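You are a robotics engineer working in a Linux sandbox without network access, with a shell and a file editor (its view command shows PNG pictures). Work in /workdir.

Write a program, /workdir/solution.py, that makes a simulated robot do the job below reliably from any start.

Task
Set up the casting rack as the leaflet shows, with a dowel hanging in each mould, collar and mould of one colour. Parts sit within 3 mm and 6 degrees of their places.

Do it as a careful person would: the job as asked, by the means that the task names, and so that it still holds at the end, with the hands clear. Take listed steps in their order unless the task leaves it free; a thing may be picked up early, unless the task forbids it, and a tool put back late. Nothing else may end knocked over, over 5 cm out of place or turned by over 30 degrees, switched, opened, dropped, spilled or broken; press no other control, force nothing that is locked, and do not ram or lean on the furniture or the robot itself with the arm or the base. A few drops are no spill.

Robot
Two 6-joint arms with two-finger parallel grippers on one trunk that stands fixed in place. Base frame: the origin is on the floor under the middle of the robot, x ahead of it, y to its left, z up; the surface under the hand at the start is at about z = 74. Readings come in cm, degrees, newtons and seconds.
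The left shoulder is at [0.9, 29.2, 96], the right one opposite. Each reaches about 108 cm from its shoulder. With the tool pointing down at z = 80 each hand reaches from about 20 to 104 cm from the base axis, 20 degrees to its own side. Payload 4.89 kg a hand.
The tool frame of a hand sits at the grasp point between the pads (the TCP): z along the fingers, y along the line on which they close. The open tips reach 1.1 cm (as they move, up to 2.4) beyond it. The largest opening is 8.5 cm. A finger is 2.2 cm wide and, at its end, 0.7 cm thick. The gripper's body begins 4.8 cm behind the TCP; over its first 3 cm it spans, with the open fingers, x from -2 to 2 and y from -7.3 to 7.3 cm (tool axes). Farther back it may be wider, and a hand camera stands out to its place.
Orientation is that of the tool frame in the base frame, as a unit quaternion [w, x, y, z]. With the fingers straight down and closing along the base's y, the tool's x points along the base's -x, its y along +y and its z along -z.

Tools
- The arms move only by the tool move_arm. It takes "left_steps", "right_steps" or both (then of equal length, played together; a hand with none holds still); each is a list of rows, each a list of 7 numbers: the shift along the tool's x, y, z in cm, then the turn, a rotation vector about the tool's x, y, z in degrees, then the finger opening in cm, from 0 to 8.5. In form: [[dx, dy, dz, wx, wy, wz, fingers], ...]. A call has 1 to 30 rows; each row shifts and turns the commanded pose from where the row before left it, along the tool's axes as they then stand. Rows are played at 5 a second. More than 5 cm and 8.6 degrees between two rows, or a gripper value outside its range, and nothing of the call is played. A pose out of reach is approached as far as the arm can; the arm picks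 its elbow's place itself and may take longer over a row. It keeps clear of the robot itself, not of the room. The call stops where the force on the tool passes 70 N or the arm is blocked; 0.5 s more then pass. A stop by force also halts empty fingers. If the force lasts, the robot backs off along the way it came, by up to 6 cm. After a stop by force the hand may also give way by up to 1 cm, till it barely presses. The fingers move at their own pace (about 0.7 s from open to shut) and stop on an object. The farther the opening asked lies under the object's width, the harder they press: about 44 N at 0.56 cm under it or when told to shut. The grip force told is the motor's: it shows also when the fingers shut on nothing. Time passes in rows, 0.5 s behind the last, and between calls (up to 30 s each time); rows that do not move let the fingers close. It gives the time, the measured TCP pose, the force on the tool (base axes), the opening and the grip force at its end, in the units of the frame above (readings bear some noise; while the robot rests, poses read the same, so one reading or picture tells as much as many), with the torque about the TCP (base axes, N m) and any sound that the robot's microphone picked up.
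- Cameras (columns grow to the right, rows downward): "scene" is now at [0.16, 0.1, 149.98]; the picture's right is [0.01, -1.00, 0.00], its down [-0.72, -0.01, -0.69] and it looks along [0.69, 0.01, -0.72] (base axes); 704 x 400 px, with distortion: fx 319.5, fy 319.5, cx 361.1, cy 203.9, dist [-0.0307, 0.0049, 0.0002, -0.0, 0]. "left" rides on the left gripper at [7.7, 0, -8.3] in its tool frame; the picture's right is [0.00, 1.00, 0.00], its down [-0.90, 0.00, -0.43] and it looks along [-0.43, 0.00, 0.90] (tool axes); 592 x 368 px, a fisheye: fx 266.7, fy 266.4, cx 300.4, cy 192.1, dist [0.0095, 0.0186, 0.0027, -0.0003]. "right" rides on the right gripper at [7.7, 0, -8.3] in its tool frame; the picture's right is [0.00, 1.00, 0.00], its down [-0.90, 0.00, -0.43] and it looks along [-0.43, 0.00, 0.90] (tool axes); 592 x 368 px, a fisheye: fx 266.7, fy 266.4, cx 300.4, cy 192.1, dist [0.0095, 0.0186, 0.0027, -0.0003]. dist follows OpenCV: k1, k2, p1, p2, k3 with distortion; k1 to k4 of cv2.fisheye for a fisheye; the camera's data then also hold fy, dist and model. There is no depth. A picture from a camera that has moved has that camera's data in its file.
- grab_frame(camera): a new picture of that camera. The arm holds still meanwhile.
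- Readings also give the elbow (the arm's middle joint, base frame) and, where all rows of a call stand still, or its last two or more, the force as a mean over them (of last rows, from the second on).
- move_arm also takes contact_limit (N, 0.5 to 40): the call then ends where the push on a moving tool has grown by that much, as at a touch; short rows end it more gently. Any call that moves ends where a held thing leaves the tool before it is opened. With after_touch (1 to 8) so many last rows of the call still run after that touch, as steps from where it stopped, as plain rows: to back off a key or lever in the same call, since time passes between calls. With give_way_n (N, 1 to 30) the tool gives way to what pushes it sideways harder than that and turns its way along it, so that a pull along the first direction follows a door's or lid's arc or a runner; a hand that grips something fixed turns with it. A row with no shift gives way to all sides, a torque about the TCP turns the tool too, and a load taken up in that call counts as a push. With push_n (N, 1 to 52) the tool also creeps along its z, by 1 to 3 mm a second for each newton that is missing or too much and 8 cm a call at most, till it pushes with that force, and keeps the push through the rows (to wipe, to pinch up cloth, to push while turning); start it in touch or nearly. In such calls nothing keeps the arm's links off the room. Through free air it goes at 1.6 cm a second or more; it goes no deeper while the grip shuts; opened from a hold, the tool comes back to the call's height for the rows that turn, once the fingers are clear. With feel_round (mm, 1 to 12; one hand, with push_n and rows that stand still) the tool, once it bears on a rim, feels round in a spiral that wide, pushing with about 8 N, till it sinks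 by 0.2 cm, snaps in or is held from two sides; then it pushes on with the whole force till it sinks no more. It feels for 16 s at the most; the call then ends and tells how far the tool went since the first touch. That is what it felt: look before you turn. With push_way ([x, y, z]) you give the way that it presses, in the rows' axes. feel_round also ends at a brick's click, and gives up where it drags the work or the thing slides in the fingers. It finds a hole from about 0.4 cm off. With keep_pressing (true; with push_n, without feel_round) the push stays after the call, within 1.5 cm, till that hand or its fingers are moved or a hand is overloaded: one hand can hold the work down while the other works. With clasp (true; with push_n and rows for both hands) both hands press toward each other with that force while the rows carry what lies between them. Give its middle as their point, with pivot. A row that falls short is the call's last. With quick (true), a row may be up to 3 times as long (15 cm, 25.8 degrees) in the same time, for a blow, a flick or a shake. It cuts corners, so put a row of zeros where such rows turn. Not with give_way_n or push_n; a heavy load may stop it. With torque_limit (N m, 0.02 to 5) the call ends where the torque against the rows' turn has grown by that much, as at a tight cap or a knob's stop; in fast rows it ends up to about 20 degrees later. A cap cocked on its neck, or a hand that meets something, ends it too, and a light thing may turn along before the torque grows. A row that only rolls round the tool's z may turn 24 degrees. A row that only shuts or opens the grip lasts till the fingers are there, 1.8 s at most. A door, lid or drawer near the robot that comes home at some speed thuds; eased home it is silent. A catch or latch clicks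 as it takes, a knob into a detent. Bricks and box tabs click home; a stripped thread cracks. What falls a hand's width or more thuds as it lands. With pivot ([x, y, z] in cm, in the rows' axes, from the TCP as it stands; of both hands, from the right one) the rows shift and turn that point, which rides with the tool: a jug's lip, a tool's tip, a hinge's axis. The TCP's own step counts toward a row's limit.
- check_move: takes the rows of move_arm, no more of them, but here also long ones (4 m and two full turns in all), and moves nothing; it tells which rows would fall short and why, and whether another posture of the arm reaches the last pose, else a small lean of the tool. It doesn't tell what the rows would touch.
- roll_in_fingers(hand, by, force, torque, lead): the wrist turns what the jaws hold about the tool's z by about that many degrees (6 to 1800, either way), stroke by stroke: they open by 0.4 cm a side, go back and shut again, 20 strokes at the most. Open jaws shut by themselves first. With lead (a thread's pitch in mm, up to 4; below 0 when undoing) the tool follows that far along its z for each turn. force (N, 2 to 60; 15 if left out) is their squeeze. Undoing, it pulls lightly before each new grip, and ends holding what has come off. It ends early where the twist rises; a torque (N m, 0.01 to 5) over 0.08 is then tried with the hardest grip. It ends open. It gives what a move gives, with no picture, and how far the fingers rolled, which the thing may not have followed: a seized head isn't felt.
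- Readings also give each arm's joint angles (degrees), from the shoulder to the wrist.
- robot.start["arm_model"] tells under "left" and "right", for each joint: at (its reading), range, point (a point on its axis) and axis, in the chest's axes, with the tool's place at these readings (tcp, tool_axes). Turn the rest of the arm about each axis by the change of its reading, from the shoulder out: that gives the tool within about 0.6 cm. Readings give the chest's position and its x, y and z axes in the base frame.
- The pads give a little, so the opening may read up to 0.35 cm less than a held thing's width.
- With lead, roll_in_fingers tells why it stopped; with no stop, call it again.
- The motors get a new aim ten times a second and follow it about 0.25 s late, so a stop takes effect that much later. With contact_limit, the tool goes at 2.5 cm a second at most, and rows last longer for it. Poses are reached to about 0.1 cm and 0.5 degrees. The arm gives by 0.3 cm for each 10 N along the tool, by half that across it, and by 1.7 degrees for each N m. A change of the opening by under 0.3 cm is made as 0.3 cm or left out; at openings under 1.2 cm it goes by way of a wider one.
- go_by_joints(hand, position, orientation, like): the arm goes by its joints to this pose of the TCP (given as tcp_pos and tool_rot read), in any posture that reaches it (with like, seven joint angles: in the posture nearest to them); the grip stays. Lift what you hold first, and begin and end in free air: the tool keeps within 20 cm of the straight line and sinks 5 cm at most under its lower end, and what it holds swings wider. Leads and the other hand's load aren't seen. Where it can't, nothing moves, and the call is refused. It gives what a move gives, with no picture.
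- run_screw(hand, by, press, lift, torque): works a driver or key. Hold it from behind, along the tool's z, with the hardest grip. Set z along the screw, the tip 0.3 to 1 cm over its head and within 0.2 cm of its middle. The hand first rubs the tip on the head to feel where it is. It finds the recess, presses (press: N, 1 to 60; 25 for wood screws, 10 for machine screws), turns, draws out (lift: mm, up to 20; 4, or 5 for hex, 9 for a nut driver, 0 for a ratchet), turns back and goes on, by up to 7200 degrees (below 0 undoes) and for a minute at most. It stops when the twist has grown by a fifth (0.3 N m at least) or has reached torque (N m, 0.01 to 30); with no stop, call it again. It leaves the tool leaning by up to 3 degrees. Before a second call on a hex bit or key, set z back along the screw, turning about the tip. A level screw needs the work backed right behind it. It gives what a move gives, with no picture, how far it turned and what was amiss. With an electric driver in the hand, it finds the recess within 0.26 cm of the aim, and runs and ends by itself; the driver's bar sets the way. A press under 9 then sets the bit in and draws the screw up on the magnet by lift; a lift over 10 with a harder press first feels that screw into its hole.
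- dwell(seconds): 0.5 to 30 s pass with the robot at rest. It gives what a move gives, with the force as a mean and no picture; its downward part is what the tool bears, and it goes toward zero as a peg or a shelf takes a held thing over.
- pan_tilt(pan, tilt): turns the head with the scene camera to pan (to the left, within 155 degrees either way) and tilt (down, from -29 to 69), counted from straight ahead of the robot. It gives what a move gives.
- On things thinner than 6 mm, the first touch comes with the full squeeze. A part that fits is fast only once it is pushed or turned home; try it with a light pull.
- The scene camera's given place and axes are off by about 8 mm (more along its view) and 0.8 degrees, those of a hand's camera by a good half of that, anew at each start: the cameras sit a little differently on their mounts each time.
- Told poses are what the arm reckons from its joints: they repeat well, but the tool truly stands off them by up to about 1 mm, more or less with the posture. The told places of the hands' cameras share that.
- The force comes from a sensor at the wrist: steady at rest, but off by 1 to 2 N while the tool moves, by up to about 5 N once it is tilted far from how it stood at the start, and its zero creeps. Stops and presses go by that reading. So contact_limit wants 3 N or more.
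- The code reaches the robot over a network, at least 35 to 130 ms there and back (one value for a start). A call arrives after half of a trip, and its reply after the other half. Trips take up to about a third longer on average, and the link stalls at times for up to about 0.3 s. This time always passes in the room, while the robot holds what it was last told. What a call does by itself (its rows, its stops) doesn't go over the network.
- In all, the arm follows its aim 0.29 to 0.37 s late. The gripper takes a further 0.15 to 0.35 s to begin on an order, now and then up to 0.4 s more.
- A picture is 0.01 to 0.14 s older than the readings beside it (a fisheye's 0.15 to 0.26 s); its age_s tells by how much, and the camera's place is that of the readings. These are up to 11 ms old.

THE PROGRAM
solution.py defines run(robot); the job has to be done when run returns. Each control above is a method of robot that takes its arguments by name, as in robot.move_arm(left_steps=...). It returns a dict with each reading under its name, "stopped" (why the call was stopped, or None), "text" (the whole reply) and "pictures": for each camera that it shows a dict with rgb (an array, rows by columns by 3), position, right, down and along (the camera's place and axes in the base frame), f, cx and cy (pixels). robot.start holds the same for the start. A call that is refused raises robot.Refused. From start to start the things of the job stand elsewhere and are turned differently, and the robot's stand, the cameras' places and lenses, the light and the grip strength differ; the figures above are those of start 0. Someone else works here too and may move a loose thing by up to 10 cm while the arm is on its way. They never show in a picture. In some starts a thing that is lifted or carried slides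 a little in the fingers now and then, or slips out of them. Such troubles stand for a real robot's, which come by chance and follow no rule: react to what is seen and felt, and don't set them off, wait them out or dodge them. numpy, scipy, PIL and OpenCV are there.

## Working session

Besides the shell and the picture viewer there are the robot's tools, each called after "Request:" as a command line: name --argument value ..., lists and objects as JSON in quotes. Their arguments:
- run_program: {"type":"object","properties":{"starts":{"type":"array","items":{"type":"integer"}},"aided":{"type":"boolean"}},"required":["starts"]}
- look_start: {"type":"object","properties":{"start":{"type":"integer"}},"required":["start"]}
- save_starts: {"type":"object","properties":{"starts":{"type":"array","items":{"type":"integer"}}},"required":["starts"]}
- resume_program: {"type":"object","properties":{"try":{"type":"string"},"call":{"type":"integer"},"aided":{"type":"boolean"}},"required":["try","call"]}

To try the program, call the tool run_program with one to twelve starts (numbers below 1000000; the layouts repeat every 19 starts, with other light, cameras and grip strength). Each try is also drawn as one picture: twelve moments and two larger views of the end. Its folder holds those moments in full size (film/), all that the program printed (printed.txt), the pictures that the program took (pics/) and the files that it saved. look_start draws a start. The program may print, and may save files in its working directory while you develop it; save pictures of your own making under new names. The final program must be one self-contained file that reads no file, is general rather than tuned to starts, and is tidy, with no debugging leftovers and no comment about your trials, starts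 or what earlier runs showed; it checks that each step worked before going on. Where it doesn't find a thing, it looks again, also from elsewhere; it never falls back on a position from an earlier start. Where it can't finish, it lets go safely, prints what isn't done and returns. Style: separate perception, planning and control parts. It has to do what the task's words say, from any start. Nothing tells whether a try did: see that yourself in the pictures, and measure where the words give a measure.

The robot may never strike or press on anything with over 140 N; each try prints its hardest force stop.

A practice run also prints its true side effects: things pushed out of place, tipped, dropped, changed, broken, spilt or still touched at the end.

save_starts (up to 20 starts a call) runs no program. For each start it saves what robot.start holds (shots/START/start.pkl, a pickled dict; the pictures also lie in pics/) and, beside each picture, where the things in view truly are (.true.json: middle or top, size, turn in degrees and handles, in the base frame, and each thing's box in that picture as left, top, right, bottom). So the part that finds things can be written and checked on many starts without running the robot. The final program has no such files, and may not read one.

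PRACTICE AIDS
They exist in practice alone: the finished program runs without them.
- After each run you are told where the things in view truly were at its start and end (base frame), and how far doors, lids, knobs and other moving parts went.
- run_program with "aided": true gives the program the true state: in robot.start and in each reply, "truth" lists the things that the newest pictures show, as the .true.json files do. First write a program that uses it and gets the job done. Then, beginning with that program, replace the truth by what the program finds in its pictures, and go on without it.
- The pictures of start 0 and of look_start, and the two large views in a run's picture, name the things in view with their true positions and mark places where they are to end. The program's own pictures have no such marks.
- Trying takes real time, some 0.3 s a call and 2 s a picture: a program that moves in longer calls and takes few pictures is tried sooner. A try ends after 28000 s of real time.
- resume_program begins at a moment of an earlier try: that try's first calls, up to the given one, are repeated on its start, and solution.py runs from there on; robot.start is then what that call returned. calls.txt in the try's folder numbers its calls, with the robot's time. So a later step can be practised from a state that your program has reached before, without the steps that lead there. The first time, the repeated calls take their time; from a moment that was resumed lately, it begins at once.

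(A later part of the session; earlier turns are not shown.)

View /workdir/v/a.png

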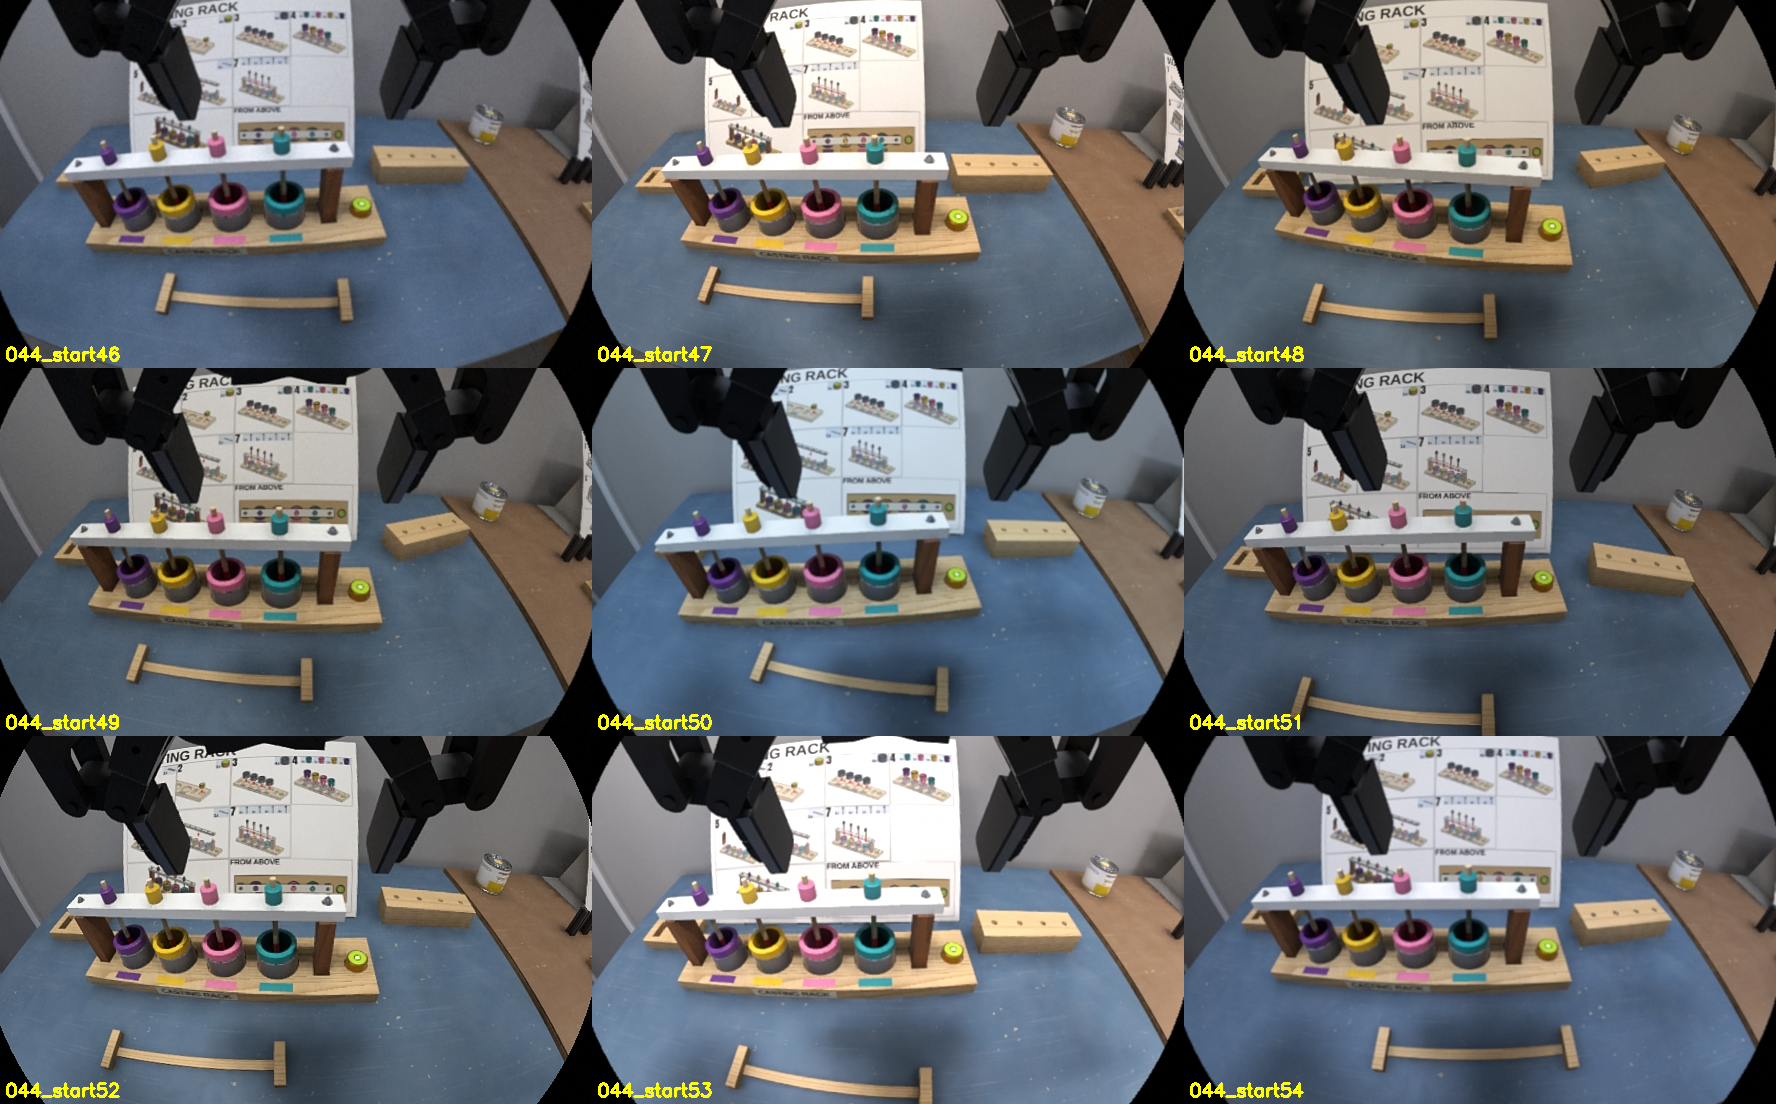

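View /workdir/runs/044_start46/film.png

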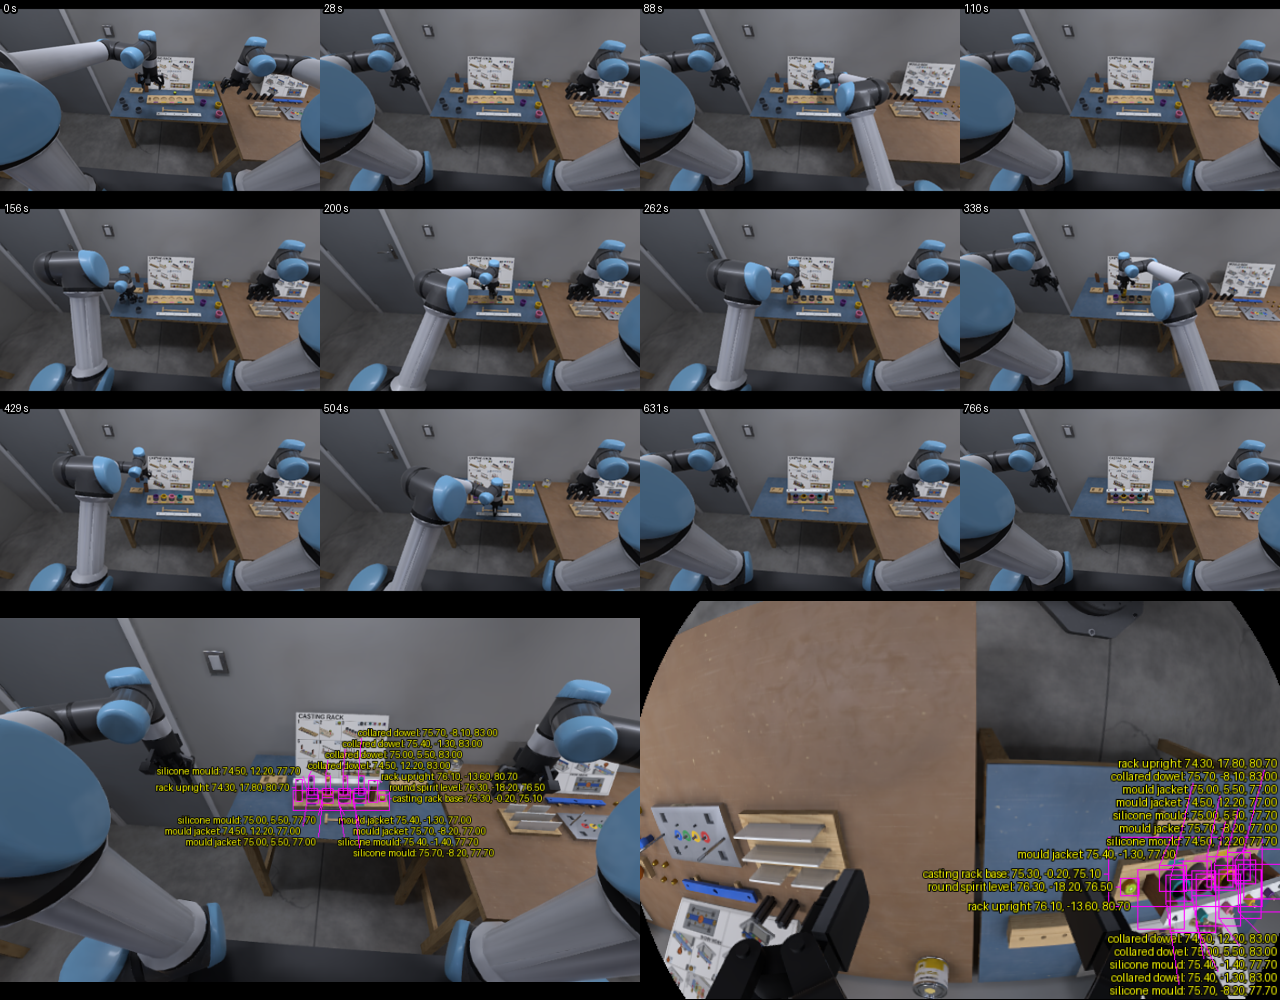

